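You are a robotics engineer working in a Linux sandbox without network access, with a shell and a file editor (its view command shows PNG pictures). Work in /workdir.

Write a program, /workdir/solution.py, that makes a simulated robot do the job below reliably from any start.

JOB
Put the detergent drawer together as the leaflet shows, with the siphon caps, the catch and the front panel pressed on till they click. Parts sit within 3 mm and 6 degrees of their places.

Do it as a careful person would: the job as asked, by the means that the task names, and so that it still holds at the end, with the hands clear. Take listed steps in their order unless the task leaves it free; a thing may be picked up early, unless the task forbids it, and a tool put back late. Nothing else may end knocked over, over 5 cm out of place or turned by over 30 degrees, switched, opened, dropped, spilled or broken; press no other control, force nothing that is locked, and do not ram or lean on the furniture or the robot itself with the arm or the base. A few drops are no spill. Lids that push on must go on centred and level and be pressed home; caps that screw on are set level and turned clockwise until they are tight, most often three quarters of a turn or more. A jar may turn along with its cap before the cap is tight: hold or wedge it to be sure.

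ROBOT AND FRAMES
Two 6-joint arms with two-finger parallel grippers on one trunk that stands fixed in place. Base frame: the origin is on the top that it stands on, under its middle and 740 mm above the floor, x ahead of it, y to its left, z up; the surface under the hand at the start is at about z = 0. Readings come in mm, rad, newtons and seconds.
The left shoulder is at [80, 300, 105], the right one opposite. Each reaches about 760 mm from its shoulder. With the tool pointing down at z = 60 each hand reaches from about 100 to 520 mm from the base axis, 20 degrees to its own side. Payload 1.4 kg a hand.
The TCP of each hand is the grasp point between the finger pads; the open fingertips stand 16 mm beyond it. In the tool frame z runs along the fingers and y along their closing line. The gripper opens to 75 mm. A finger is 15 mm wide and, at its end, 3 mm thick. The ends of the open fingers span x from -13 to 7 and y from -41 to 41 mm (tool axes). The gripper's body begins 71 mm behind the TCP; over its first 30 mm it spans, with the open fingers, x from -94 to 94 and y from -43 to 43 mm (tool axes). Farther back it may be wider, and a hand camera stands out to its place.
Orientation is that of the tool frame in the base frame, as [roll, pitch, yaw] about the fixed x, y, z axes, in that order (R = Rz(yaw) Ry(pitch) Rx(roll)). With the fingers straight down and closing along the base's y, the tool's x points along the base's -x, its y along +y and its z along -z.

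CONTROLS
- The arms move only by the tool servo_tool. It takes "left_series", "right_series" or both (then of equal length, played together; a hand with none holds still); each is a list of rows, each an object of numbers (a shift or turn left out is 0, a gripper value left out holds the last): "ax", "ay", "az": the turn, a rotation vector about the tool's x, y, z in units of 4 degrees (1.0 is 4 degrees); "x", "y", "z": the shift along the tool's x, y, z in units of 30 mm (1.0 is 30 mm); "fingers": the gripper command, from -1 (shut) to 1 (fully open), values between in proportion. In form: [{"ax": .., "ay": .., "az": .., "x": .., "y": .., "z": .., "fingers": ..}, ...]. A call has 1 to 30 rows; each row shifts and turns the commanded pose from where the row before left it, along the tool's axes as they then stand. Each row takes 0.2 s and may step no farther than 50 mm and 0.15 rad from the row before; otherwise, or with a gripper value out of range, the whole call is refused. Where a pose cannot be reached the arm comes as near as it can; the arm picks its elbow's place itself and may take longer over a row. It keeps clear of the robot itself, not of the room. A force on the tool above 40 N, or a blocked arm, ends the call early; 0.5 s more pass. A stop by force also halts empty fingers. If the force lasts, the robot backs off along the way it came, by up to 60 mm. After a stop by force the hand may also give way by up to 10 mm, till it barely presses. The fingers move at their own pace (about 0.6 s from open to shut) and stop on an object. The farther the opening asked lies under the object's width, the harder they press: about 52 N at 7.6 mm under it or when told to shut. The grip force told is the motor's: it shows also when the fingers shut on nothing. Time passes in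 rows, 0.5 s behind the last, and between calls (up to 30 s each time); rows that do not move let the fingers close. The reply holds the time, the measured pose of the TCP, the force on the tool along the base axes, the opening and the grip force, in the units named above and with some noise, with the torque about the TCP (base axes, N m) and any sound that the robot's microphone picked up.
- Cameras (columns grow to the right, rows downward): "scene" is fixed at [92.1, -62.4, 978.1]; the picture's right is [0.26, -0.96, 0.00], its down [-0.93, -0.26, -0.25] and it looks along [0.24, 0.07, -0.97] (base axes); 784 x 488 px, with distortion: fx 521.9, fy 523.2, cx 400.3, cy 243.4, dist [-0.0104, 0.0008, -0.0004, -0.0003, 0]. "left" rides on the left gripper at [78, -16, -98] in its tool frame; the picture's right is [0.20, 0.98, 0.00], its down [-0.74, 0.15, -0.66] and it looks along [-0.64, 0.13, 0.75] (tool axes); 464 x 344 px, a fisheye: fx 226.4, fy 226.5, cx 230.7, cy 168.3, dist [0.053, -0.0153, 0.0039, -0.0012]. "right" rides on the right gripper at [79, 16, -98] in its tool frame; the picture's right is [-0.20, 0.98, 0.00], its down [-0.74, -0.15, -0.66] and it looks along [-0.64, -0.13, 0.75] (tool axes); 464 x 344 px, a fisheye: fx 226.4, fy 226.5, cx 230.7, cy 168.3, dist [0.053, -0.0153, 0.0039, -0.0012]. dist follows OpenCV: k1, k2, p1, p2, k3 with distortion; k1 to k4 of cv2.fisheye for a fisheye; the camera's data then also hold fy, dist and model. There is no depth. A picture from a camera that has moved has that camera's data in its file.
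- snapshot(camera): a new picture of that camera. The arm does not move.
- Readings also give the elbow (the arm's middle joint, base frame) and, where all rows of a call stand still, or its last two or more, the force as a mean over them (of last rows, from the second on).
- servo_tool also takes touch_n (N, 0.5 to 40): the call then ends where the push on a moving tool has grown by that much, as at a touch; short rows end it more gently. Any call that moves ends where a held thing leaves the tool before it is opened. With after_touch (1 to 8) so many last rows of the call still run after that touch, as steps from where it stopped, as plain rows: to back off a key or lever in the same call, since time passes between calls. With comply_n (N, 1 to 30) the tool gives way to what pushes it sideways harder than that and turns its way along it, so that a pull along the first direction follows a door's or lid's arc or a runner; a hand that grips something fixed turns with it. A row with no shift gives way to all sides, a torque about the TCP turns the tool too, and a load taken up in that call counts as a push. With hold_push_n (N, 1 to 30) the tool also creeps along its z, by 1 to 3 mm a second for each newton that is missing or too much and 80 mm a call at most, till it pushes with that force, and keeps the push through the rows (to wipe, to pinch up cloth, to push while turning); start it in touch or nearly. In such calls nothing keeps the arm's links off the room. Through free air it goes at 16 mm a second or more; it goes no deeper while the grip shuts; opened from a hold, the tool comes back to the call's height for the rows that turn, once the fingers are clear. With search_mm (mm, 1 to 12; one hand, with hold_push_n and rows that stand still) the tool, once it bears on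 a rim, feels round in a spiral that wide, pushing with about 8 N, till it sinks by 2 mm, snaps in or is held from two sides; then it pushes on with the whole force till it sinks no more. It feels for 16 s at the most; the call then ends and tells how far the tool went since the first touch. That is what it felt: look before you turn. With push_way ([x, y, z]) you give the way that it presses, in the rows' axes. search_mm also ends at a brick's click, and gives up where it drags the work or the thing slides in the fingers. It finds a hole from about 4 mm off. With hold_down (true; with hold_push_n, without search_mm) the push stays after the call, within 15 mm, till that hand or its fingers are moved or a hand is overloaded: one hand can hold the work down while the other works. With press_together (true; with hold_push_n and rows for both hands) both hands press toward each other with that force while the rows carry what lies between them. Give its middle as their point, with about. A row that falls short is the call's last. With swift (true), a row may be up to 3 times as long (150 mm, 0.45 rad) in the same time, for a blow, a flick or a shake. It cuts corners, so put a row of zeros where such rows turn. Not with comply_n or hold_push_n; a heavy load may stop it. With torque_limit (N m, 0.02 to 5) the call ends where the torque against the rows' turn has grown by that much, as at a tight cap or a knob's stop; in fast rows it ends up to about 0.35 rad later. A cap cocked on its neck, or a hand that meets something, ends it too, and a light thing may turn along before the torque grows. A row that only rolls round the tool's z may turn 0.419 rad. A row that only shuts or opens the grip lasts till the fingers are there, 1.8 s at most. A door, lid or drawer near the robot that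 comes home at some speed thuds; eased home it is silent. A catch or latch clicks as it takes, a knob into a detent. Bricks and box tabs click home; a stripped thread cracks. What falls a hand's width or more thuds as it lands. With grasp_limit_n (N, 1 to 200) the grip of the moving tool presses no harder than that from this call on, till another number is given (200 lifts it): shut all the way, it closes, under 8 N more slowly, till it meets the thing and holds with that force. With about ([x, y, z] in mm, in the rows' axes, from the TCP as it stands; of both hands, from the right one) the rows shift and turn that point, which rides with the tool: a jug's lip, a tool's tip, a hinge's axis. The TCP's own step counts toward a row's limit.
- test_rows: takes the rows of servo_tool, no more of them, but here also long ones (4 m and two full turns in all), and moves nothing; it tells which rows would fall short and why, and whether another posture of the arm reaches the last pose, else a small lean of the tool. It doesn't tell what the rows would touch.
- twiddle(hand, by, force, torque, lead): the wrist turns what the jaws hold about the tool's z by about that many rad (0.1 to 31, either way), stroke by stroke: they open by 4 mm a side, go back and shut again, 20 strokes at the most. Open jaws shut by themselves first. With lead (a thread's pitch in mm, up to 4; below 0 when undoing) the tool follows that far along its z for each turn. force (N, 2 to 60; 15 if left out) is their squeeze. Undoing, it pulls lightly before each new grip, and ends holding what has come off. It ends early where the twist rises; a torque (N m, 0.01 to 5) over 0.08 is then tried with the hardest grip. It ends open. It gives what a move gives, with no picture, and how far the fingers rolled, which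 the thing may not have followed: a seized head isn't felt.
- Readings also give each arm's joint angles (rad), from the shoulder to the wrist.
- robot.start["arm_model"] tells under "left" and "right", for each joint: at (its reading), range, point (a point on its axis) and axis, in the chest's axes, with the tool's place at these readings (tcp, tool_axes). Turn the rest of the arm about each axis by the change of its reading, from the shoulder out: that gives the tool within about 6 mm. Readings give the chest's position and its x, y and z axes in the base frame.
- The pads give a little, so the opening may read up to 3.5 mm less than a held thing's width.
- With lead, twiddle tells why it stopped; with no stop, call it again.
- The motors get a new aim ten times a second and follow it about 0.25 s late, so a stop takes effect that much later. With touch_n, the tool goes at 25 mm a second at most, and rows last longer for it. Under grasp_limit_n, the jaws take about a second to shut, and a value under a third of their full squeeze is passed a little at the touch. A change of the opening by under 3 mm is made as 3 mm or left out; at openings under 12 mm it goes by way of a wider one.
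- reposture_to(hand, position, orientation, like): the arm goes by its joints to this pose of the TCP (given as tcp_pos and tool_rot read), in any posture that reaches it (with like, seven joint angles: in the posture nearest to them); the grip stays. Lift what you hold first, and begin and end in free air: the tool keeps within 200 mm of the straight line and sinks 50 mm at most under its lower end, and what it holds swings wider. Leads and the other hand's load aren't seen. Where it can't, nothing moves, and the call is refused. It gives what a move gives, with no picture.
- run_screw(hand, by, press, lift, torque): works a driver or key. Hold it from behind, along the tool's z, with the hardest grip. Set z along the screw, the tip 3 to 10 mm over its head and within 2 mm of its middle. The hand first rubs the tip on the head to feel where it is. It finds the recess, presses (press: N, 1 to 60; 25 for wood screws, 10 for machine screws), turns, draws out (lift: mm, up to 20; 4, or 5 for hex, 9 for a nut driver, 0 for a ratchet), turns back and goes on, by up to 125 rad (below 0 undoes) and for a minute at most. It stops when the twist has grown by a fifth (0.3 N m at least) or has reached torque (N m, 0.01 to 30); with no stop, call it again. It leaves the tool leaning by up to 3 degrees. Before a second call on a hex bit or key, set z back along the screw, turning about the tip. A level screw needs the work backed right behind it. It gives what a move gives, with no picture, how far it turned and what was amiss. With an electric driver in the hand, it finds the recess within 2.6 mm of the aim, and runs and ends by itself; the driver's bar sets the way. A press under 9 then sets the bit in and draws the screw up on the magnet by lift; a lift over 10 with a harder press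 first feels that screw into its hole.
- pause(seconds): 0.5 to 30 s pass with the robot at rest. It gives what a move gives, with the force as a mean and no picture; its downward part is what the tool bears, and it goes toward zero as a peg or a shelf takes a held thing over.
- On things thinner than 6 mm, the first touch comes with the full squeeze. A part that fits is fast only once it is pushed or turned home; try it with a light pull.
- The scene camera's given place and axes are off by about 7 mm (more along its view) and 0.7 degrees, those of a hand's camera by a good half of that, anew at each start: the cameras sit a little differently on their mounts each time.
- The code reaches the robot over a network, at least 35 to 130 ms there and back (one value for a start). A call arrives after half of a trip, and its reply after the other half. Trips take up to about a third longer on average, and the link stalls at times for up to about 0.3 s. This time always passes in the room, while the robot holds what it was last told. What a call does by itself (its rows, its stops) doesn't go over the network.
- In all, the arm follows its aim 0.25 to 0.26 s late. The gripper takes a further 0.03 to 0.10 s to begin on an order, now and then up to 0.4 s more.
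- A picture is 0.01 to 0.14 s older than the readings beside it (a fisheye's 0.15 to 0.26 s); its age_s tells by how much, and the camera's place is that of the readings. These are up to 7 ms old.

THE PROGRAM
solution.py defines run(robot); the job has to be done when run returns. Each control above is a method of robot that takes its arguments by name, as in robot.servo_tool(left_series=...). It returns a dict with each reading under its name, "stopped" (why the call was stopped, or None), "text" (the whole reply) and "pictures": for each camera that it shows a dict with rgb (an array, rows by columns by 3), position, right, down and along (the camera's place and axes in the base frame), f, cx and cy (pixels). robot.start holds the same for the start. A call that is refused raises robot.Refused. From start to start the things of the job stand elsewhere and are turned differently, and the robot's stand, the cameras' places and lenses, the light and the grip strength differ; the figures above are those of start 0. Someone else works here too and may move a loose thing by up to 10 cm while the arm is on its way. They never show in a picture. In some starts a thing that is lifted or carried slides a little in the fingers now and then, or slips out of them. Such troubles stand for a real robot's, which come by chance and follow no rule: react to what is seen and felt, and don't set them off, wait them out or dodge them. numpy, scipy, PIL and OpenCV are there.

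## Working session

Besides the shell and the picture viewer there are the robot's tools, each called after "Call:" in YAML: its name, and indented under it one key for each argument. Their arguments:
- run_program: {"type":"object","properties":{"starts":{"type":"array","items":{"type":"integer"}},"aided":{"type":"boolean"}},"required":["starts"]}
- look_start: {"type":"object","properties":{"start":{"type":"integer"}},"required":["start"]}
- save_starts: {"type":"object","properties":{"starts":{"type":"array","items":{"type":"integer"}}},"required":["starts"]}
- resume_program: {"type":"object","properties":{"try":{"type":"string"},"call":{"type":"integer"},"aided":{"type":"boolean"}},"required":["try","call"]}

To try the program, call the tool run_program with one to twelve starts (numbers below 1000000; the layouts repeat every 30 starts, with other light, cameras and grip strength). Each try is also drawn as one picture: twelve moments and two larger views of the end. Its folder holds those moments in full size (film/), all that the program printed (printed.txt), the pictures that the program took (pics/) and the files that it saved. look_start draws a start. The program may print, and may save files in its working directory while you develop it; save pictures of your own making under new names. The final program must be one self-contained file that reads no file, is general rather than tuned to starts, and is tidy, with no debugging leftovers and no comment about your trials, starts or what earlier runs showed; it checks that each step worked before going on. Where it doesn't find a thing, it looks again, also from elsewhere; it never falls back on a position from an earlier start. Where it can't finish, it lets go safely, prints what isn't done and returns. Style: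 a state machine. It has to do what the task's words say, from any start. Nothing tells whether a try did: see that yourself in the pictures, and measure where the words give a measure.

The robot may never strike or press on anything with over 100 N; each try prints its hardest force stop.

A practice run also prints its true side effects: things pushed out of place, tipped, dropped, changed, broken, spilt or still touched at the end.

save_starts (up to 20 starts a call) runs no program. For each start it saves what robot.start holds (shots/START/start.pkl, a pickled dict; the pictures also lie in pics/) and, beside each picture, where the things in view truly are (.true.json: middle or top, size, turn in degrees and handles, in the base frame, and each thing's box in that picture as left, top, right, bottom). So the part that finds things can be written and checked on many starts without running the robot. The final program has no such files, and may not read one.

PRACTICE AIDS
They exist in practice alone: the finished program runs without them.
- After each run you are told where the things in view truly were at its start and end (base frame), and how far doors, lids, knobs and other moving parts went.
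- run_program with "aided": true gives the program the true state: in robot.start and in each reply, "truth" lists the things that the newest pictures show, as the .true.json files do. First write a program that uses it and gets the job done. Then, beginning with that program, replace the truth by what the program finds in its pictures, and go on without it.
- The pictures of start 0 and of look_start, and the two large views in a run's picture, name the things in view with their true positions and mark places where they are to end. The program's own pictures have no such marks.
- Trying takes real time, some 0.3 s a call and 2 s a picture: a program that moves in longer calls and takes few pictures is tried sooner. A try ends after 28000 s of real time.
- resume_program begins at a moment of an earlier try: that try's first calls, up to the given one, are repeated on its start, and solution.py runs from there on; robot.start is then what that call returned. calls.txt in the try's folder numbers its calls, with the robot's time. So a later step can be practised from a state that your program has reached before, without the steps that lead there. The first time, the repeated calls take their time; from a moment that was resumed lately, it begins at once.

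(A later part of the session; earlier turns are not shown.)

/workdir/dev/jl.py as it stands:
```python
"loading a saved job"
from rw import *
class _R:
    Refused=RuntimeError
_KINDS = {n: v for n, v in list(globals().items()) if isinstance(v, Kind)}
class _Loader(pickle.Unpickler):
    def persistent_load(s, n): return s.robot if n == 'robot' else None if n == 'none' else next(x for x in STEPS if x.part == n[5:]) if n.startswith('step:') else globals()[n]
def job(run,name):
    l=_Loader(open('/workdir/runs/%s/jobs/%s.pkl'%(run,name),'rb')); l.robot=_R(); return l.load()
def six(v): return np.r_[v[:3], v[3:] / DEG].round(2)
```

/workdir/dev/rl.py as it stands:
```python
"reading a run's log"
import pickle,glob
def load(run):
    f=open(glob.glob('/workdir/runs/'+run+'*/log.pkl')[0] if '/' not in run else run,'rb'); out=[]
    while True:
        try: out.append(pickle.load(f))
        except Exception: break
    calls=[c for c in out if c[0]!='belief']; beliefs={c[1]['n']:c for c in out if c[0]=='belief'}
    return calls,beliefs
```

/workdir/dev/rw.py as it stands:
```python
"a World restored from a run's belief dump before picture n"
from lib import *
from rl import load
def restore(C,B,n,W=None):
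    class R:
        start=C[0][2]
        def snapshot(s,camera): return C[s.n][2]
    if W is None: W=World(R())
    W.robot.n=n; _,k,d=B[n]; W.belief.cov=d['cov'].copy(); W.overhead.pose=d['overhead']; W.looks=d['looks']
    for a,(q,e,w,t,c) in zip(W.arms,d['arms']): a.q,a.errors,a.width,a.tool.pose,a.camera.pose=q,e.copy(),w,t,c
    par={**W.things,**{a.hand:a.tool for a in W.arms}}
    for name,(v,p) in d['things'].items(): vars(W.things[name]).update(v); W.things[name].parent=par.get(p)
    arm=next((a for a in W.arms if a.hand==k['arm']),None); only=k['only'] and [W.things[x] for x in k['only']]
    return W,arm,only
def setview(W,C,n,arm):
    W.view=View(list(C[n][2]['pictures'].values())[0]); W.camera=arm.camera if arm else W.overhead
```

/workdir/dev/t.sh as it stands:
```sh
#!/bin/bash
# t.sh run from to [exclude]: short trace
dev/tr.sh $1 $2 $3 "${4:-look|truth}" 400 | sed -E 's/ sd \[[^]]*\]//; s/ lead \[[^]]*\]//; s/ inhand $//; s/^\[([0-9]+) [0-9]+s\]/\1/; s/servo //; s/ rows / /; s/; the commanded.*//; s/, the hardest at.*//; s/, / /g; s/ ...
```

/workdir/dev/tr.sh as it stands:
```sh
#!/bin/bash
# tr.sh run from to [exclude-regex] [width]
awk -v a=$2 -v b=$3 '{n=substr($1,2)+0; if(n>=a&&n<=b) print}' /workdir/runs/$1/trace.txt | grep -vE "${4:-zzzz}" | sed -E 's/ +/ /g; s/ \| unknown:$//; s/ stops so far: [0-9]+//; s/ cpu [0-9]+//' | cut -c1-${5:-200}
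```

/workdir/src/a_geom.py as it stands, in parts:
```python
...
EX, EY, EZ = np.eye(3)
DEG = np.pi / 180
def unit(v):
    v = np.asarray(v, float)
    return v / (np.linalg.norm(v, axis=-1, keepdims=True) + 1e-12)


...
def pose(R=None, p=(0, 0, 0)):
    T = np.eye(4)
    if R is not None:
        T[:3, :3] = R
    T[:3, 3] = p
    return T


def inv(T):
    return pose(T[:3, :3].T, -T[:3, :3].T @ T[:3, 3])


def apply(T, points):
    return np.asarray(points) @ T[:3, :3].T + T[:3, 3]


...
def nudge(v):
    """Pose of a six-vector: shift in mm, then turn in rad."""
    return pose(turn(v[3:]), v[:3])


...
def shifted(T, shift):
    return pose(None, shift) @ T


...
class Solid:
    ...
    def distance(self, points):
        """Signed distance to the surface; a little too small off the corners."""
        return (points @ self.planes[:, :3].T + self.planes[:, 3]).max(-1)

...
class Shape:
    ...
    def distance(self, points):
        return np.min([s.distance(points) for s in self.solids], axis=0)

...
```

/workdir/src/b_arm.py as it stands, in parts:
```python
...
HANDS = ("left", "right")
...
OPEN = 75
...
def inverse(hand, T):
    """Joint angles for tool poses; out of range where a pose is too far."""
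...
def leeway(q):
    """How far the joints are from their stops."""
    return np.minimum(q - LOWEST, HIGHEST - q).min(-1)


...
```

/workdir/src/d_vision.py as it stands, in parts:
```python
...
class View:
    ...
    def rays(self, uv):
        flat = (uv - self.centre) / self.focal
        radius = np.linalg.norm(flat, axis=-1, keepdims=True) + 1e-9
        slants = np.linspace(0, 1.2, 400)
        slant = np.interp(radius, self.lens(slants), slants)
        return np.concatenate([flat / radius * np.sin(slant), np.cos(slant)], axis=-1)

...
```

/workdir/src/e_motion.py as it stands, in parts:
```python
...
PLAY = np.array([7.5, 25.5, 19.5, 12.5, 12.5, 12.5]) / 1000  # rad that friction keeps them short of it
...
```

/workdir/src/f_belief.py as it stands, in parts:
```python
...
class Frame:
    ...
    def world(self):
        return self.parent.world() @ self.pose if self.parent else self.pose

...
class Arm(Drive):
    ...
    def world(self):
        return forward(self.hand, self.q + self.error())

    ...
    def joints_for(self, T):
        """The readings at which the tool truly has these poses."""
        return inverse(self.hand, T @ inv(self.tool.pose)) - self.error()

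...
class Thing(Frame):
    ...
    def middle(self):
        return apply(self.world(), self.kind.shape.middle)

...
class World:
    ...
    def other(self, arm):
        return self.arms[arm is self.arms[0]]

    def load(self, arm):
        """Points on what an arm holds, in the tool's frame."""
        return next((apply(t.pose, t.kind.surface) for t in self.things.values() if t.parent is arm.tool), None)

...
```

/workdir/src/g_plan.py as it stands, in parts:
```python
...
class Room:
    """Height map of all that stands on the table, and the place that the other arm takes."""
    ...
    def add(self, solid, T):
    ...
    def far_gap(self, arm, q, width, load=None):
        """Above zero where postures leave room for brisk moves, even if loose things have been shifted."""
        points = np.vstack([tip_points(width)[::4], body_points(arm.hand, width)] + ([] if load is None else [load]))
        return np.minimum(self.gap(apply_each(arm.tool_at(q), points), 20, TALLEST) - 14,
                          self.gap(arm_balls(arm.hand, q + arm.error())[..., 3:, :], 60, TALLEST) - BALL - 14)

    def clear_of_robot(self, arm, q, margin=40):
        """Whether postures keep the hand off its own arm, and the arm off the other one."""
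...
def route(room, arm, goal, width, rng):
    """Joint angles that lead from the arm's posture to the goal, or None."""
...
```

```bash
cd /workdir; dev/t.sh 017_start131 309 328 'glide|look' 200 | cut -c1-200; cd dev; python3 - <<'E'
from jl import *
import re
for run in sorted(os.path.basename(r) for r in glob.glob('/workdir/runs/017*')):
    tr=open('/workdir/runs/%s/trace.txt'%run).read().splitlines(); done=set()
    for i,l in enumerate(tr):
        if 'nohelper' in l:
            n=int(l[1:].split()[0]); f=[x for x in os.listdir('/workdir/runs/%s/jobs'%run) if x in('%d_enter.pkl'%n,'%d_hook.pkl'%n)]
            if not f: continue
            J=job(run,f[0][:-4])
            if J.part.name in done: continue
            done.add(J.part.name); W=J.world; room=Room(W); arm=W.other(J.arm); rng=J.rng
            points=apply(shifted(J.part.world(),-12*EZ),J.part.kind.surface); own=unit((J.part.middle()-J.arm.camera.world()[:3,3])*[1,1,0])
            count,target=5000,points.mean(0); rays=unit(rng.normal(size=(count,3))); rays[:,2]=-np.abs(rays[:,2]); distance=rng.uniform(200,330,count)
            across=unit(np.cross(rays,rng.normal(size=(count,3)))); aside=Rotation.from_euler("xy",np.c_[rng.uniform(-26,-16,count),rng.uniform(-22,22,count)],degrees=True)
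            cameras=np.tile(np.eye(4),(count,1,1)); cameras[:,:3,:3]=np.stack([across,np.cross(rays,across),rays],-1)@aside.as_matrix(); cameras[:,:3,3]=target-rays*distance[:,None]
            q=arm.joints_for(cameras@inv(arm.camera.pose)); i=np.flatnonzero(leeway(q)>.15); a=len(i); i=i[room.far_gap(arm,q[i],OPEN)>0]; b=len(i)
            c70=room.clear_of_robot(arm,q[i],70); c45=room.clear_of_robot(arm,q[i],45)
            rt=[route(room,arm,q[k],OPEN,rng) is not None for k in i[c70][:6]]
            print(run[-3:],n,J.part.name,J.arm.hand,target.round(),'leeway',a,'far',b,'clear',c70.sum(),c45.sum(),'routes',sum(rt),len(rt))
E
```

```text
309 vs truth drawer(22 1 0 t0/0 y-88/-89) catch(22 -0 -2 t2/0 y-89/-89)
309 check catch
309 checked catch taps 6 [1.37 -0.2 -1.65 -0.35 -1.77 -0.93] click next_step
309 next_step catch
309 plan gate
309 plan gate right w 36 pad [0. 4. 61.] -33 -30 [422. -309. 37.] final
309 reach gate
310 l 19 [274.9 446.3 406.6] F [1.6 -1.5 -4.3] w 0.0 40.6
311 r 17 [392.8 -309.3 100.4] F [5.6 -0.4 1.6] w 74.9 0.0
312 vs truth softener(23 2 -0 t0/0 y-25/155) gate(24 0 -0 t4/3 y91/-90)
312 grip gate
313 r 3 [397.8 -314.4 124.3] F [2.0 1.9 -0.3] w 55.9 0.1
314 r 8 [393.5 -314.2 111.7] F [0.9 -1.3 3.1] w 55.9 0.1
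315 vs truth gate(24 0 -0 t4/3 y90/-90)
315 off 4.34 [2.4 -3.59 51.76] [-0.45 0.53 -0.09]
316 r 8 [391.0 -310.8 111.0] F [-0.3 -0.9 2.6] w 55.9 0.0
317 vs truth gate(24 0 -0 t4/3 y90/-90)
317 off 0.56 [0.21 -0.04 50.92] [-0.15 0.41 0.08]
318 r 12 [390.3 -309.3 60.6] F [0.4 -0.7 2.9] w 55.9 0.1
318 sink to 0.3 got 0.1
319 vs truth gate(24 0 -0 t5/3 y90/-90)
319 off 1.60 [-0.65 1.41 -0.39] [-0.12 0.77 0.19]
320 r 2 [391.2 -309.5 59.6] F [-0.4 -0.1 2.8] w 35.0 52.7
321 r 10 [392.2 -309.5 146.9] F [-0.7 -1.1 -4.1] w 35.0 52.3
321 carry gate
322 vs truth gate(22 0 0 t3/2 y90/-90)
323 l 4 [274.9 445.8 395.5] F [1.4 1.2 6.0] w 0.0 40.9
324 r 12 [429.9 26.7 151.2] F [-3.3 -2.6 -3.7] w 35.0 52.3
325 vs truth drawer(22 0 0 t0/0 y-88/-89) basket(20 2 0 t0/0 y-27/-27) catch(25 -1 -4 t2/0 y-89/-89) gate(22 3 -2 t4/3 y93/-87) second(21 2 -0 t0/0 y-1/-95)
325 watch gate
326 r 4 [426.1 8.9 131.1] F [-3.0 -2.8 -2.0] w 35.0 52.5 stopped in row 4 (right hand): the force on the tool passed its limit at 40 N (the readings are from after the stop)
326 recover gate
326 start_over gate
327 r 4 [423.6 6.2 135.0] F [-8.1 -8.3 -5.2] w 35.0 52.8
327 carry gate
328 vs truth drawer(19 11 0 t0/0 y-89/-89) gate(30 11 7 t3/5 y91/-90)
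120 90 panel left [167.   0.  92.] leeway 462 far 240 clear 3 13 routes 1 3
120 191 gate right [361.  91.  80.] leeway 638 far 474 clear 87 164 routes 6 6
120 315 bleach cup right [341.  15.  75.] leeway 709 far 472 clear 114 190 routes 6 6
121 78 panel left [234.  10.  88.] leeway 588 far 335 clear 14 42 routes 6 6
125 71 panel left [148. 108.  89.] leeway 652 far 269 clear 16 46 routes 6 6
125 198 gate right [356. 137.  79.] leeway 640 far 452 clear 42 125 routes 6 6
126 516 softener cup right [257. 130.  78.] leeway 480 far 246 clear 0 4 routes 0 0
127 280 catch right [413.  35.  65.] leeway 695 far 454 clear 4 22 routes 4 4
127 800 first cap left [360.  58.  85.] leeway 706 far 531 clear 11 38 routes 6 6
127 866 second cap right [282. 109.  80.] leeway 512 far 315 clear 2 2 routes 2 2
128 105 panel right [ 228. -278.   89.] leeway 522 far 251 clear 16 51 routes 6 6
129 72 panel left [190. -14.  89.] leeway 435 far 232 clear 2 19 routes 2 2
130 287 bleach cup left [304.  -0.  76.] leeway 667 far 417 clear 44 94 routes 6 6
```

```bash
cd /workdir/dev; python3 - <<'E'
from rw import *
def T(r,h): return pose(Rotation.from_euler('xyz',r[h+'_tool_rot']).as_matrix(),r[h+'_tcp_pos'])
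for run in ('017_start121','017_start128','017_start131','017_start127','017_start123','017_start120'):
    C,B=load(run); st=C[0][2]; aim={h:T(st,h) for h in HANDS}; seg={h:[] for h in HANDS}; lab={h:'start' for h in HANDS}; out=[]
    def flush(h,new):
        if len(seg[h])>8: out.append('%s %s n%d %s'%(h[0],lab[h],len(seg[h]),(np.median(seg[h][:40],0)*1000).round()))
        seg[h]=[]; lab[h]=new
    for n,(name,k,r) in enumerate(C[:900]):
        if name=='reposture_to':
            h=k['hand']; aim[h]=pose(Rotation.from_euler('xyz',k['orientation']).as_matrix(),k['position']); flush(h,'repos%d'%n); o=HANDS[h=='left']; flush(o,lab[o]+'+orepos')
        if name!='servo_tool': continue
        h='left' if 'left_series' in k else 'right'; rows=k[h+'_series']; qs=[inverse(h,aim[h])]
        for row in rows:
            aim[h]=aim[h]@nudge(np.array([row.get(a,0) for a in('x','y','z','ax','ay','az')])*np.r_[[30]*3,[4*DEG]*3]); qs.append(inverse(h,aim[h]))
        if r['stopped']:
            for x in HANDS: aim[x]=T(r,x); flush(x,'stop%d'%n)
            continue
        if 'would meet' in r['text']: flush(h,'short%d'%n); o=HANDS[h=='left']; flush(o,'oshort%d'%n)
        if len(rows)==8:
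            way=np.sign(qs[-1]-qs[-4]); seg[h].append(qs[-1]-inverse(h,T(r,h))-way*PLAY)
    for h in HANDS: flush(h,'')
    print(run); print(*out,sep='\n')
E
```

```text
017_start121
l start n25 [ 1. -8. -4. -2.  1. -0.]
r start n28 [ 0. -8.  3. -3. -1. -2.]
r stop328+orepos n91 [-0. -9.  0. -1.  1. -0.]
017_start128
r stop22+orepos n220 [ 4. -8. -6.  1. -0.  1.]
017_start131
l start n15 [ -3. -10. -10.   1.  -7.  -6.]
r repos187 n11 [-0. -3. -9.  3. -1. -1.]
l stop326+orepos n117 [  3. -13.  -3.  -3.  -3.   1.]
r repos330 n9 [-1.  0.  3. -7.  3. -3.]
017_start127
l start n10 [  1. -10.  -9.   3.  -2.  -2.]
l repos84 n20 [ 2. -5. -2. -3. -1. -4.]
r stop81+orepos n76 [  1.   1. -18.   6.   2.  -1.]
l stop538+orepos n17 [-4. -6. -6.  4. -6. -7.]
r repos542 n30 [ 1. -7. -5. -0. -1.  0.]
017_start123
l start n9 [  3. -10. -10.   3.  -1.  -3.]
l repos77 n22 [ 1. -6. -7. -0. -3. -4.]
r stop75+orepos n30 [ -0.  -2. -14.  -0.  -1.  -6.]
017_start120
l repos17 n33 [  0. -10.  -3.  -1.  -1.  -1.]
r oshort15+orepos n54 [-3. -1. -6.  0. -0. -2.]
```

```bash
cd /workdir; wc -l src/*.py; cat src/a_geom.py src/b_arm.py
```

```text
  160 src/a_geom.py
  156 src/b_arm.py
   82 src/c_parts.py
  276 src/d_vision.py
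  115 src/e_motion.py
  425 src/f_belief.py
  288 src/g_plan.py
  485 src/h_job.py
 1987 total
import functools
import itertools
import re

import cv2
import numpy as np
from scipy.spatial import ConvexHull, cKDTree
from scipy.spatial.transform import Rotation

# ---------------------------------------------------------------- geometry

EX, EY, EZ = np.eye(3)
DEG = np.pi / 180


def unit(v):
    v = np.asarray(v, float)
    return v / (np.linalg.norm(v, axis=-1, keepdims=True) + 1e-12)


def grid(*values):
    return list(itertools.product(*values))


def turn(vector):
    """Rotation matrix of a rotation vector."""
    return cv2.Rodrigues(np.asarray(vector, float))[0]


def turn_of(matrix):
    """Rotation vector of a rotation matrix."""
    return Rotation.from_matrix(matrix).as_rotvec()


def pose(R=None, p=(0, 0, 0)):
    T = np.eye(4)
    if R is not None:
        T[:3, :3] = R
    T[:3, 3] = p
    return T


def inv(T):
    return pose(T[:3, :3].T, -T[:3, :3].T @ T[:3, 3])


def apply(T, points):
    return np.asarray(points) @ T[:3, :3].T + T[:3, 3]


def apply_each(poses, points):
    return points @ poses[..., :3, :3].swapaxes(-1, -2) + poses[..., None, :3, 3]


def nudge(v):
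    """Pose of a six-vector: shift in mm, then turn in rad."""
    return pose(turn(v[3:]), v[:3])


def offset(T):
    """Six-vector of a pose."""
    return np.r_[T[:3, 3], turn_of(T[:3, :3])]


def shifted(T, shift):
    return pose(None, shift) @ T


def skew(v):
    return np.array([[0, -v[2], v[1]], [v[2], 0, -v[0]], [-v[1], v[0], 0]])


def adjoint(T):
    """Carries six-vectors from a pose's own axes to the frame that it is given in."""
    R = T[:3, :3]
    return np.block([[R, skew(T[:3, 3]) @ R], [np.zeros((3, 3)), R]])


def spread(mm, degrees):
    """Covariance of a six-vector."""
    return np.diag(np.r_[np.ones(3) * mm, np.ones(3) * degrees * DEG] ** 2)


def about(axis, degrees):
    return turn(np.asarray(axis) * degrees * DEG)


class Solid:
    """Convex hull of points, with its face planes and its edges, which may be rounded off by a radius."""

    def __init__(self, points, rounding=0.0):
        points, self.rounding = np.asarray(points, float), rounding
        hull = ConvexHull(points)
        self.corners = points[hull.vertices]
        self.planes = np.unique(hull.equations.round(5), axis=0)
        self.edges = []
        for i, neighbours in enumerate(hull.neighbors):
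            for k, j in enumerate(neighbours):
                first, second = hull.equations[i, :3], hull.equations[j, :3]
                if i < j and first @ second < 0.9999:
                    a, b = points[np.delete(hull.simplices[i], k)]
                    self.edges.append((a, b, first, second))

    def distance(self, points):
        """Signed distance to the surface; a little too small off the corners."""
        return (points @ self.planes[:, :3].T + self.planes[:, 3]).max(-1)

    def hides(self, eye, points, margin=0.0):
        """Whether the solid, grown by the margin, lies between the eye and each point."""
        height = (self.planes[:, :3] @ eye + self.planes[:, 3] - margin)[:, None]
        rate = self.planes[:, :3] @ (points - eye).T + 1e-9
        t = -height / rate
        enter = np.where(rate < 0, t, 0).max(0)
        leave = np.where(rate >= 0, t, 1).min(0)
        return np.maximum(enter, 0) < np.minimum(leave, 1)


def box(x0, x1, y0, y1, z0, z1, rounding=0.0):
    return Solid(grid((x0, x1), (y0, y1), (z0, z1)), rounding)


def drum(z0, r0, z1, r1, x=0.0):
    angles = np.arange(24) * np.pi / 12
    return Solid([(x + r * np.cos(a), r * np.sin(a), z) for z, r in ((z0, r0), (z1, r1)) for a in angles])


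class Shape:
    """Union of solids, with sample points along its creases and rounded sides."""

    def __init__(self, solids, step=2.5):
        self.solids = solids
        self.corners = np.vstack([s.corners for s in solids])
        self.hull = Solid(self.corners)
        self.low, self.high = self.corners.min(0), self.corners.max(0)
        self.middle = (self.low + self.high) / 2
        self.radius = np.linalg.norm(self.high - self.low) / 2
        self.levers = np.sqrt(self.radius ** 2 - (self.high - self.middle) ** 2)
        rows, rounding = [], []
        for solid in solids:
            for a, b, first, second in solid.edges:
                count = max(1, round(np.linalg.norm(b - a) / step))
                rows += [(a + (b - a) * (i + 0.5) / count, (b - a) / count, first, second) for i in range(count)]
                rounding += [solid.rounding] * count
        point, along, first, second = np.array(rows).transpose(1, 0, 2)
        sharp = (first * second).sum(1) < 0.8
        apart, outward = unit(first - second), unit(first + second)
        bare = np.all([self.distance(point + 0.1 * v) > 0.002 for v in (outward, apart, -apart)], axis=0)
        self.point, self.along, self.first, self.second, self.sharp, self.rounding = (
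            a[bare] for a in (point, along, first, second, sharp, np.array(rounding)))

    def distance(self, points):
        return np.min([s.distance(points) for s in self.solids], axis=0)

    def hides(self, eye, points, margin=0.0):
        hidden = self.hull.hides(eye, points, margin)
        if hidden.any():
            hidden[hidden] = np.any([s.hides(eye, points[hidden], margin) for s in self.solids], axis=0)
        return hidden


# ---------------------------------------------------------------- the arms

HANDS = ("left", "right")
SIDE = {"left": 1, "right": -1}
LOWEST = np.array([-2.58, -1.536, 0.42, -1.536, 0.035, -2.059])
HIGHEST = np.array([3.02, 2.059, 3.054, 1.536, 3.107, 2.059])
SHOULDER, UPPER_ARM, WRIST = 20.0, 264.0, 74.0
FOREARM = np.array([-60.0, 0, 245])
TOOL = np.array([44.5, 0, 165.7])
PAD = np.array([-2.0, 0, 8])
BALL = 42.0
OPEN = 75
PARKED = np.array([0, -0.35, 1.25, 1.25, 1.57, 0])


def foot(hand):
    return np.array([60.0, 300 * SIDE[hand], 105])


def rolls(axis, angles):
    """Rotation matrices about one coordinate axis."""
    i, j = (axis + 1) % 3, (axis + 2) % 3
    R = np.zeros(np.shape(angles) + (3, 3))
    R[..., axis, axis] = 1
    R[..., i, i] = R[..., j, j] = np.cos(angles)
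    R[..., j, i] = np.sin(angles)
    R[..., i, j] = -R[..., j, i]
    return R


def chain(hand, q):
    """Tool poses for joint angles, with the places of shoulder, elbow, forearm's end and wrist."""
    s = SIDE[hand]
    R = rolls(2, -s * q[..., 0])
    places = [foot(hand) + R[..., 0] * SHOULDER]
    for j, link in ((1, UPPER_ARM * EZ), (2, FOREARM), (3, WRIST * EZ)):
        R = R @ rolls(1, q[..., j])
        places.append(places[-1] + R @ link)
    T = np.zeros(q.shape[:-1] + (4, 4))
    T[..., :3, :3] = R @ rolls(0, -s * (q[..., 4] - np.pi / 2)) @ rolls(2, -s * q[..., 5])
    T[..., :3, 3] = places[-1] + T[..., :3, :3] @ TOOL
    T[..., 3, 3] = 1
    return T, places


def forward(hand, q):
    return chain(hand, q)[0]


def inverse(hand, T):
    """Joint angles for tool poses; out of range where a pose is too far."""
    s = SIDE[hand]
    wrist = T[..., :3, 3] - T[..., :3, :3] @ TOOL - foot(hand)
    bearing = np.arctan2(wrist[..., 1], wrist[..., 0])
    M = rolls(2, -bearing) @ T[..., :3, :3]
    pitch = np.arctan2(M[..., 0, 2], M[..., 2, 2]) % (2 * np.pi)
    out = np.hypot(wrist[..., 0], wrist[..., 1]) - SHOULDER - WRIST * np.sin(pitch)
    up = wrist[..., 2] - WRIST * np.cos(pitch)
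    lower = np.linalg.norm(FOREARM)
    cosine = (out ** 2 + up ** 2 - UPPER_ARM ** 2 - lower ** 2) / (2 * UPPER_ARM * lower)
    bend = np.arccos(np.clip(cosine, -1, 1))
    shoulder = np.arctan2(out, up) - np.arctan2(lower * np.sin(bend), UPPER_ARM + lower * np.cos(bend))
    elbow = np.where(cosine < 1, bend + np.arctan2(-FOREARM[0], FOREARM[2]), -1)
    return np.stack([-s * bearing, shoulder, elbow, pitch - shoulder - elbow,
                     np.pi / 2 + s * np.arcsin(np.clip(M[..., 1, 2], -1, 1)),
                     -s * np.arctan2(M[..., 1, 0], M[..., 1, 1])], -1)


def leeway(q):
    """How far the joints are from their stops."""
    return np.minimum(q - LOWEST, HIGHEST - q).min(-1)


def jacobian(hand, q):
    """Motion of the tool, in its own axes, for each joint."""
    back = inv(forward(hand, q))
    return np.array([offset(back @ T) for T in forward(hand, q + 1e-5 * np.eye(6))]).T / 1e-5


def drawn_mount(hand):
    """The hand camera in the tool frame, as built."""
    s = SIDE[hand]
    left, _, right = np.linalg.svd([[0.203 * s, -0.7386, -0.643], [0.9792, 0.153 * s, 0.1334 * s], [0, -0.6566, 0.7542]])
    return pose(left @ right, [78.6, -16.3 * s, -98.1])


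# Corners of one finger: x, distance from its gripping face, z.
FINGER_END = np.array([(6.5, 0, 16), (-5.4, 0, 16), (6.5, 2.4, 16), (-5.4, 2.4, 16), (-19, 0, 0), (-19, 2.4, 0),
                       (6.5, 0, -11.4), (6.5, 7.2, -11.4), (-26.9, 0, -11.4), (-26.9, 3.9, -11.4)])
FINGER_MIDDLE = np.vstack([FINGER_END[-4:], [(-48, 0, -42), (-48, 8, -42), (6.5, 19, -40), (6.5, 0, -40)]])
FINGER_ROOT = np.array([(-48, 0, -42), (-48, 8, -42), (6.5, 19, -40), (6.5, 0, -40),
                        (6.5, 0, -71), (6.5, 23, -71), (-94, 0, -71), (-94, 16, -71)])


def finger_solids(corners, width):
    return [Solid((corners + EY * width / 2) * [1, side, 1]) for side in (-1, 1)]


@functools.lru_cache(None)
def gripper(width):
    body = [box(-88, 7, -45, 45, -96, -69), drum(-166, 30, -96, 30, -TOOL[0])]
    return Shape([s for part in (FINGER_END, FINGER_MIDDLE, FINGER_ROOT) for s in finger_solids(part, width)] + body, 50)


@functools.lru_cache(None)
def finger_ends(width):
    return Shape(finger_solids(FINGER_END, width) + finger_solids(FINGER_MIDDLE, width), 2)


def along_edges(solids, step):
    return np.vstack([np.linspace(a, b, int(np.linalg.norm(b - a) / step) + 2) for s in solids for a, b, _, _ in s.edges])


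def thinned(points, step):
    return points[np.unique((points / step).round(), axis=0, return_index=True)[1]]


@functools.lru_cache(None)
def tip_points(width):
    """Points on the fingers' ends, which may come close to things."""
    points = thinned(along_edges(finger_solids(FINGER_END, width) + finger_solids(FINGER_MIDDLE, width), 3), 2.5)
    return points[(points[:, 2] > -24) & (np.abs(points[:, 2] + 11.4) > 1)]


@functools.lru_cache(None)
def body_points(hand, width):
    """Points on the rest of the gripper and on its camera."""
    fingers = thinned(along_edges(finger_solids(FINGER_MIDDLE, width) + finger_solids(FINGER_ROOT, width), 12), 10)
    plate = grid((-88, -64, -40, -16, 7), (-45, -22, 0, 22, 45), (-96, -71))
    camera = drawn_mount(hand)[:3, 3] + grid((-14, 2, 18), (-16, 0, 16), (-20, 14))
    stalk = np.linspace((0, 0, -105), drawn_mount(hand)[:3, 3] - 7 * EZ, 6)
    return np.vstack([fingers[fingers[:, 2] < -28], plate, camera, stalk])


def arm_balls(hand, q):
    """Middles of balls, BALL in radius, that cover the arm from its shoulder to the gripper's body."""
    T, (shoulder, elbow, forearm, wrist) = chain(hand, q)
    links = [(shoulder, elbow, 5), (elbow, forearm, 5), (forearm, wrist, 2), (wrist, wrist + 55 * T[..., :3, 2], 2)]
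    motor = wrist + 60 * np.cross(rolls(2, -SIDE[hand] * q[..., 0])[..., 1], unit(forearm - wrist))
    return np.stack([a + (b - a) * (i + 1) / n for a, b, n in links for i in range(n)] + [motor], -2)


def from_line(points, a, b):
    """For each set of points, its least distance from the line between two others."""
    a, along = a[..., None, :], (b - a)[..., None, :]
    share = np.clip(((points - a) * along).sum(-1) / (along * along).sum(-1), 0, 1)
    return np.linalg.norm(points - a - share[..., None] * along, axis=-1).min(-1)


def own_gap(hand, q):
    """Above zero where the hand keeps the distance that the robot demands from its own upper arm and its post."""
    T, (shoulder, elbow, _, _) = chain(hand, q)
    body = apply_each(T, body_points(hand, OPEN))
    return np.minimum(from_line(body, foot(hand) * [1, 1, 0], foot(hand)) - 64, from_line(body, shoulder, elbow) - 49)
```

```bash
cd /workdir; cat src/c_parts.py src/e_motion.py
```

```text
# ---------------------------------------------------------------- the parts

# Hue in degrees and strength of each colour; white things have none.
PINK, YELLOW, GREEN, BLUE, ORANGE, BROWN = (-16, 0.27), (48.5, 0.68), (137, 0.33), (-146, 0.6), (26.5, 0.82), (33.5, 0.38)
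RIM = 46.0
FLOOR = 4.0
RIB_PITCH = 6.0
UPRIGHT = np.eye(3)
HALF_TURN = (0, 180)
ANY_TURN = tuple(range(0, 360, 15))


def drawer_shape():
    walls = [(-72, 72, -120, -116.6), (-65, 65, -116.6, -100.5), (-65, -62.5, -100.5, 120), (62.5, 65, -100.5, 120),
             (-62.5, 62.5, 117.5, 120), (3.5, 10.5, -100.5, 117.5), (10.5, 62.5, -22.5, -4.3), (10.5, 62.5, 57.7, 65.9),
             (-62.5, 3.5, -52.5, -49.4), (-62.5, -55.5, -100.5, -52.5), (-3.5, 3.5, -100.5, -52.5)]
    socket = [(23.1, 25.6, 73.8, 110.5), (47.3, 49.9, 73.8, 110.5), (25.6, 47.3, 73.8, 76.4), (25.6, 47.3, 108, 110.5)]
    guides = [(x, x + 5, y, y + 2.55) for x in (-62.5, -1.5) for y in (-0.3, 7.9, 59.9, 68.2)]
    return Shape([box(*w, 0, RIM) for w in walls + socket + guides] + [box(-62.5, 62.5, -100.5, 117.5, 0, FLOOR)])


def panel_shape():
    hooks = [box(s * x0, s * x1, y0, 9.4, 0, 45.6) for s in (-1, 1) for x0, x1, y0 in ((72.8, 77.7, 0), (66.4, 72.8, 5.2))]
    return Shape([box(-85, 85, -19.6, 0, 0, 72, 2.5), box(-59.6, 59.6, 0, 4.8, 46.3, 51.4)] + hooks)


def cup_shape(half, stem):
    x, y = 22.25, half - 2.75
    walls = [(-25, -x, -half, half), (x, 25, -half, half), (-x, x, -half, -y), (-x, x, y, half)]
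    solids = [box(*w, 0, 55.8) for w in walls] + [box(-x, x, -y, y, 0, 2.5)]
    return Shape(solids + ([drum(2.5, 4.05, 44.4, 4.05), drum(44.4, 4.05, 46, 2.6)] if stem else []))


def leaflet_shape():
    return Shape([Solid([(x, y, z) for x in (-210, 210) for y, z in ((0, 0), (141, 265), (142, 264), (1, 0))])], 8)


class Kind:
    """A sort of thing. Its frame has its origin under its middle as it stands upright.

    rests: how it may lie on the table; turns: turns about its z that leave it the same;
    pinches: places to grip it, as closing axis, width, points for the pads' middles, and a handicap;
    enough: how much of it a picture has to show.
    """

    def __init__(self, shape, colour, rests=(UPRIGHT,), turns=(0,), pinches=(), enough=0.8):
        self.shape, self.colour, self.pinches, self.enough = shape, colour, pinches, enough
        self.lumps = [thinned(along_edges([s], 30), 4) for s in (shape.solids if colour == BLUE else [shape.hull])]
        self.turns = [pose(about(EZ, a)) for a in turns]
        self.rests = [pose(R, np.r_[-(R @ shape.middle)[:2], -(shape.corners @ R[2]).min()]) for R in rests]
        self.surface = thinned(along_edges([shape.hull], 12), 8)


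def cup_kind(half, colour, stem):
    heights = [59, 57, 55, 48, 36]
    pinches = [(0, 50, grid([0], [0, 12 - half, half - 12], heights), 0)]
    pinches += [(1, 2 * half, grid([0, -13, 13], [0], heights), 0)] * (half <= 30)
    pinches += [(0, 3, grid([-23.6, 23.6], [0], [56, 50]), 1.5), (1, 3, grid([0], [1.4 - half, half - 1.4], [56, 50]), 1)] * stem
    return Kind(cup_shape(half, stem), colour, (UPRIGHT, about(EX, 90), about(EY, 90), about(EX, 180)), HALF_TURN, pinches)


DRAWER = Kind(drawer_shape(), None)
LEAFLET = Kind(leaflet_shape(), None, enough=0.3)
STAND = Kind(Shape([box(-40, 40, 2.5, 25, 0, 21), box(-40, 40, -25, -2.5, 0, 21), box(-40, 40, -2.5, 2.5, 0, 6)]), BROWN, turns=HALF_TURN, enough=0.55)
PANEL = Kind(panel_shape(), None, (UPRIGHT, about(EX, 90)), (0,),
             [(1, 19.6, grid([0, -20, 20, -40, 40], [-9.8], [62, 64, 66]), 0),
              (0, 11.3, grid([-72, 72], [9.5, 10.5, 11.5, 12.5, 13.5], [28, 38]), 0)])
CATCH = Kind(Shape([box(-10, 10, -15, 15, 0, 27.7, 1.6)], 1.5), ORANGE, (UPRIGHT, about(EY, 90), about(EX, 90), about(EX, 180)),
             HALF_TURN, [(0, 20, grid([0], [0, -5, 5], [31, 29, 27, 22, 14, 5]), 0),
                         (1, 30, grid([0, -4, 4, -8, 8], [0], [31, 29, 27, 24, 20, 14, 5]), 0)])
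GATE = Kind(Shape([box(-32, 32, -1.8, 1.8, 0, 49.6, 1), box(-17.7, 17.7, -5.6, 5.6, 47.5, 61.8, 1.5)], 2), BLUE,
            (about(EX, 85.3),), HALF_TURN, [(1, 12, grid([0], [0], [58, 60, 62]), 0), (0, 36, grid([0], [0, -4, -8, 4, 8], [58, 61]), 0)])
BASKET = cup_kind(23, GREEN, False)
BLEACH = cup_kind(30, YELLOW, True)
SOFTENER = cup_kind(38, PINK, True)
CAP = Kind(Shape([drum(0, 11.3, 13.5, 8.9), drum(13.5, 8.9, 48.8, 8.9), drum(48.8, 14.95, 52, 14.95), drum(52, 7.7, 67, 7.7)], 2),
           BLUE, (UPRIGHT, about(EX, 85.8)), ANY_TURN, [(0, 16, grid([0], [0, -3, 3], [62, 64, 66]), 0), (0, 18, grid([0], [0, -3, 3], [26, 36]), 0)])

# Where the gate stands in its stand.
SLOT = pose(None, (0, 0, 6))


# ---------------------------------------------------------------- moving an arm

SAG = np.array([-1.5, -2.5, 10, -2.5, -1.5, -1.5]) / 1000  # rad by which the joints rest off their aim
PLAY = np.array([7.5, 25.5, 19.5, 12.5, 12.5, 12.5]) / 1000  # rad that friction keeps them short of it
RUN_UP = np.array([14, 16, 16, 14, 10, 12]) / 1000  # rad that take up the gears' slack
STIFFNESS = np.array([80, 80, 80, 10, 10, 10]) * 1000.0  # N mm per rad


class Halted(Exception):
    """An arm's move ended early, or has no way."""

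    def __init__(self, arm, reason):
        super().__init__("%s arm: %s" % (arm.hand, reason))
        self.arm = arm


def row_between(a, b):
    step = offset(inv(a) @ b) / np.r_[[30] * 3, [4 * DEG] * 3]
    return dict(zip(("x", "y", "z", "ax", "ay", "az"), step.tolist()))


def grip_row(width):
    return {"fingers": float(np.clip(width / 37.6 - 1, -1, 1))}


class Drive:
    """Moves an arm along joint paths, leading each joint by the play that its friction gives it."""

    def __init__(self, robot, hand):
        self.robot, self.hand = robot, hand
        self.clicked = False
        self.take(robot.start)
        self.aim, self.aim_known = self.q.copy(), True
        self.lead, self.way, self.gain = -SAG, np.zeros(6), 1

    def take(self, reply):
        self.reply = reply
        R = Rotation.from_euler("xyz", reply[self.hand + "_tool_rot"]).as_matrix()
        self.q = inverse(self.hand, pose(R, reply[self.hand + "_tcp_pos"]))
        self.width = reply[self.hand + "_gripper_width"]
        self.clicked |= bool(re.search("^heard:.*(snap|click)", reply["text"], re.MULTILINE))

    def send(self, rows):
        for i in range(0, len(rows), 30):
            self.take(self.robot.servo_tool(**{self.hand + "_series": rows[i:i + 30]}))
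            if self.reply["stopped"] or re.search("out of reach|would meet", self.reply["text"]):
                self.aim, self.aim_known, self.way = self.q - SAG, False, np.zeros(6)
                raise Halted(self, self.reply["stopped"] or "it fell short")

    def play(self, aims, width=None):
        """Takes the aim through these joint angles, each in a row of its own or in several."""
        rows = []
        for aim in np.clip(aims, LOWEST + 0.01, HIGHEST - 0.01):
            count, excess = 0, 2
            while excess > 1:
                count = max(count + 1, int(count * excess))
                poses = forward(self.hand, np.linspace(self.aim, aim, count + 1))
                steps = np.array([offset(inv(a) @ b) for a, b in zip(poses, poses[1:])])
                excess = max(np.linalg.norm(steps[:, :3], axis=1).max() / 45, np.linalg.norm(steps[:, 3:], axis=1).max() / 0.145)
            rows += [row_between(a, b) for a, b in zip(poses, poses[1:])]
            self.aim = aim
        if width is not None:
            rows[0].update(grip_row(width))
        self.send(rows + [{}])

    def reset_aim(self):
        """In free air, makes the aim a known one again."""
        T = forward(self.hand, self.q - SAG)
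        self.take(self.robot.reposture_to(hand=self.hand, position=T[:3, 3].tolist(), like=self.reply[self.hand + "_joint angles"],
                                          orientation=Rotation.from_matrix(T[:3, :3]).as_euler("xyz").tolist()))
        self.aim, self.aim_known, self.lead = inverse(self.hand, T), True, -SAG

    def follow(self, path, width=None):
        """Goes briskly through joint angles, taking up most of the play where a joint turns back."""
        aims, before = [], self.q
        for q in path:
            if np.abs(q - before).max() < 1e-9 and aims:
                continue
            way = np.where(np.abs(q - before) > 0.001, np.sign(q - before), self.way)
            if not aims and np.abs(q - before).max() < 0.05:
                aims.append(before + self.lead + way * PLAY * 0.8)
            self.lead = (self.lead + SAG) * np.exp(-np.linalg.norm(q - before) / 0.6) - SAG
            aims.append(q + self.lead + way * PLAY * 0.8)
            self.way, before = way, q
        self.gain = 0.8
        self.play(aims, width)

    def approach(self, q, run_up):
        """Eases up to these angles over a run-up for each joint, and learns by how much the aim has to lead."""
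        way = np.sign(run_up)
        self.play([q - run_up + self.lead - way * PLAY] * 2
                  + [q - share * run_up + self.lead + way * PLAY for share in (1, 0.6, 0.3, 0.1, 0)])
        self.lead = np.clip(self.lead + self.gain * (q - self.q), -SAG - 0.025, -SAG + 0.025)
        self.way, self.gain = way, max(self.gain / (1 + self.gain), 0.35)

    def glide(self, path):
        """Goes on slowly through joint angles, each joint one way, turning back only those that have far to go."""
        way = np.where(np.abs(path[-1] - self.q) > 0.005, np.sign(path[-1] - self.q), self.way)
        turning = [self.q + self.lead + way * PLAY * 0.8] * bool((way != self.way).any())
        self.way = way
        self.play(turning + list(path + self.lead + way * PLAY))

    def relax(self):
        """Stops pushing on anything."""
        self.way = np.zeros(6)
        self.play([(self.aim + self.q - SAG) / 2, self.q - SAG])

    def bending(self, point, force):
        """How far the aim has to lie ahead for this force, in the tool's axes, at this point of the tool."""
        return jacobian(self.hand, self.q).T @ np.r_[force, np.cross(point, force)] / STIFFNESS

    def fingers(self, width):
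        self.send([grip_row(width), {}])
```

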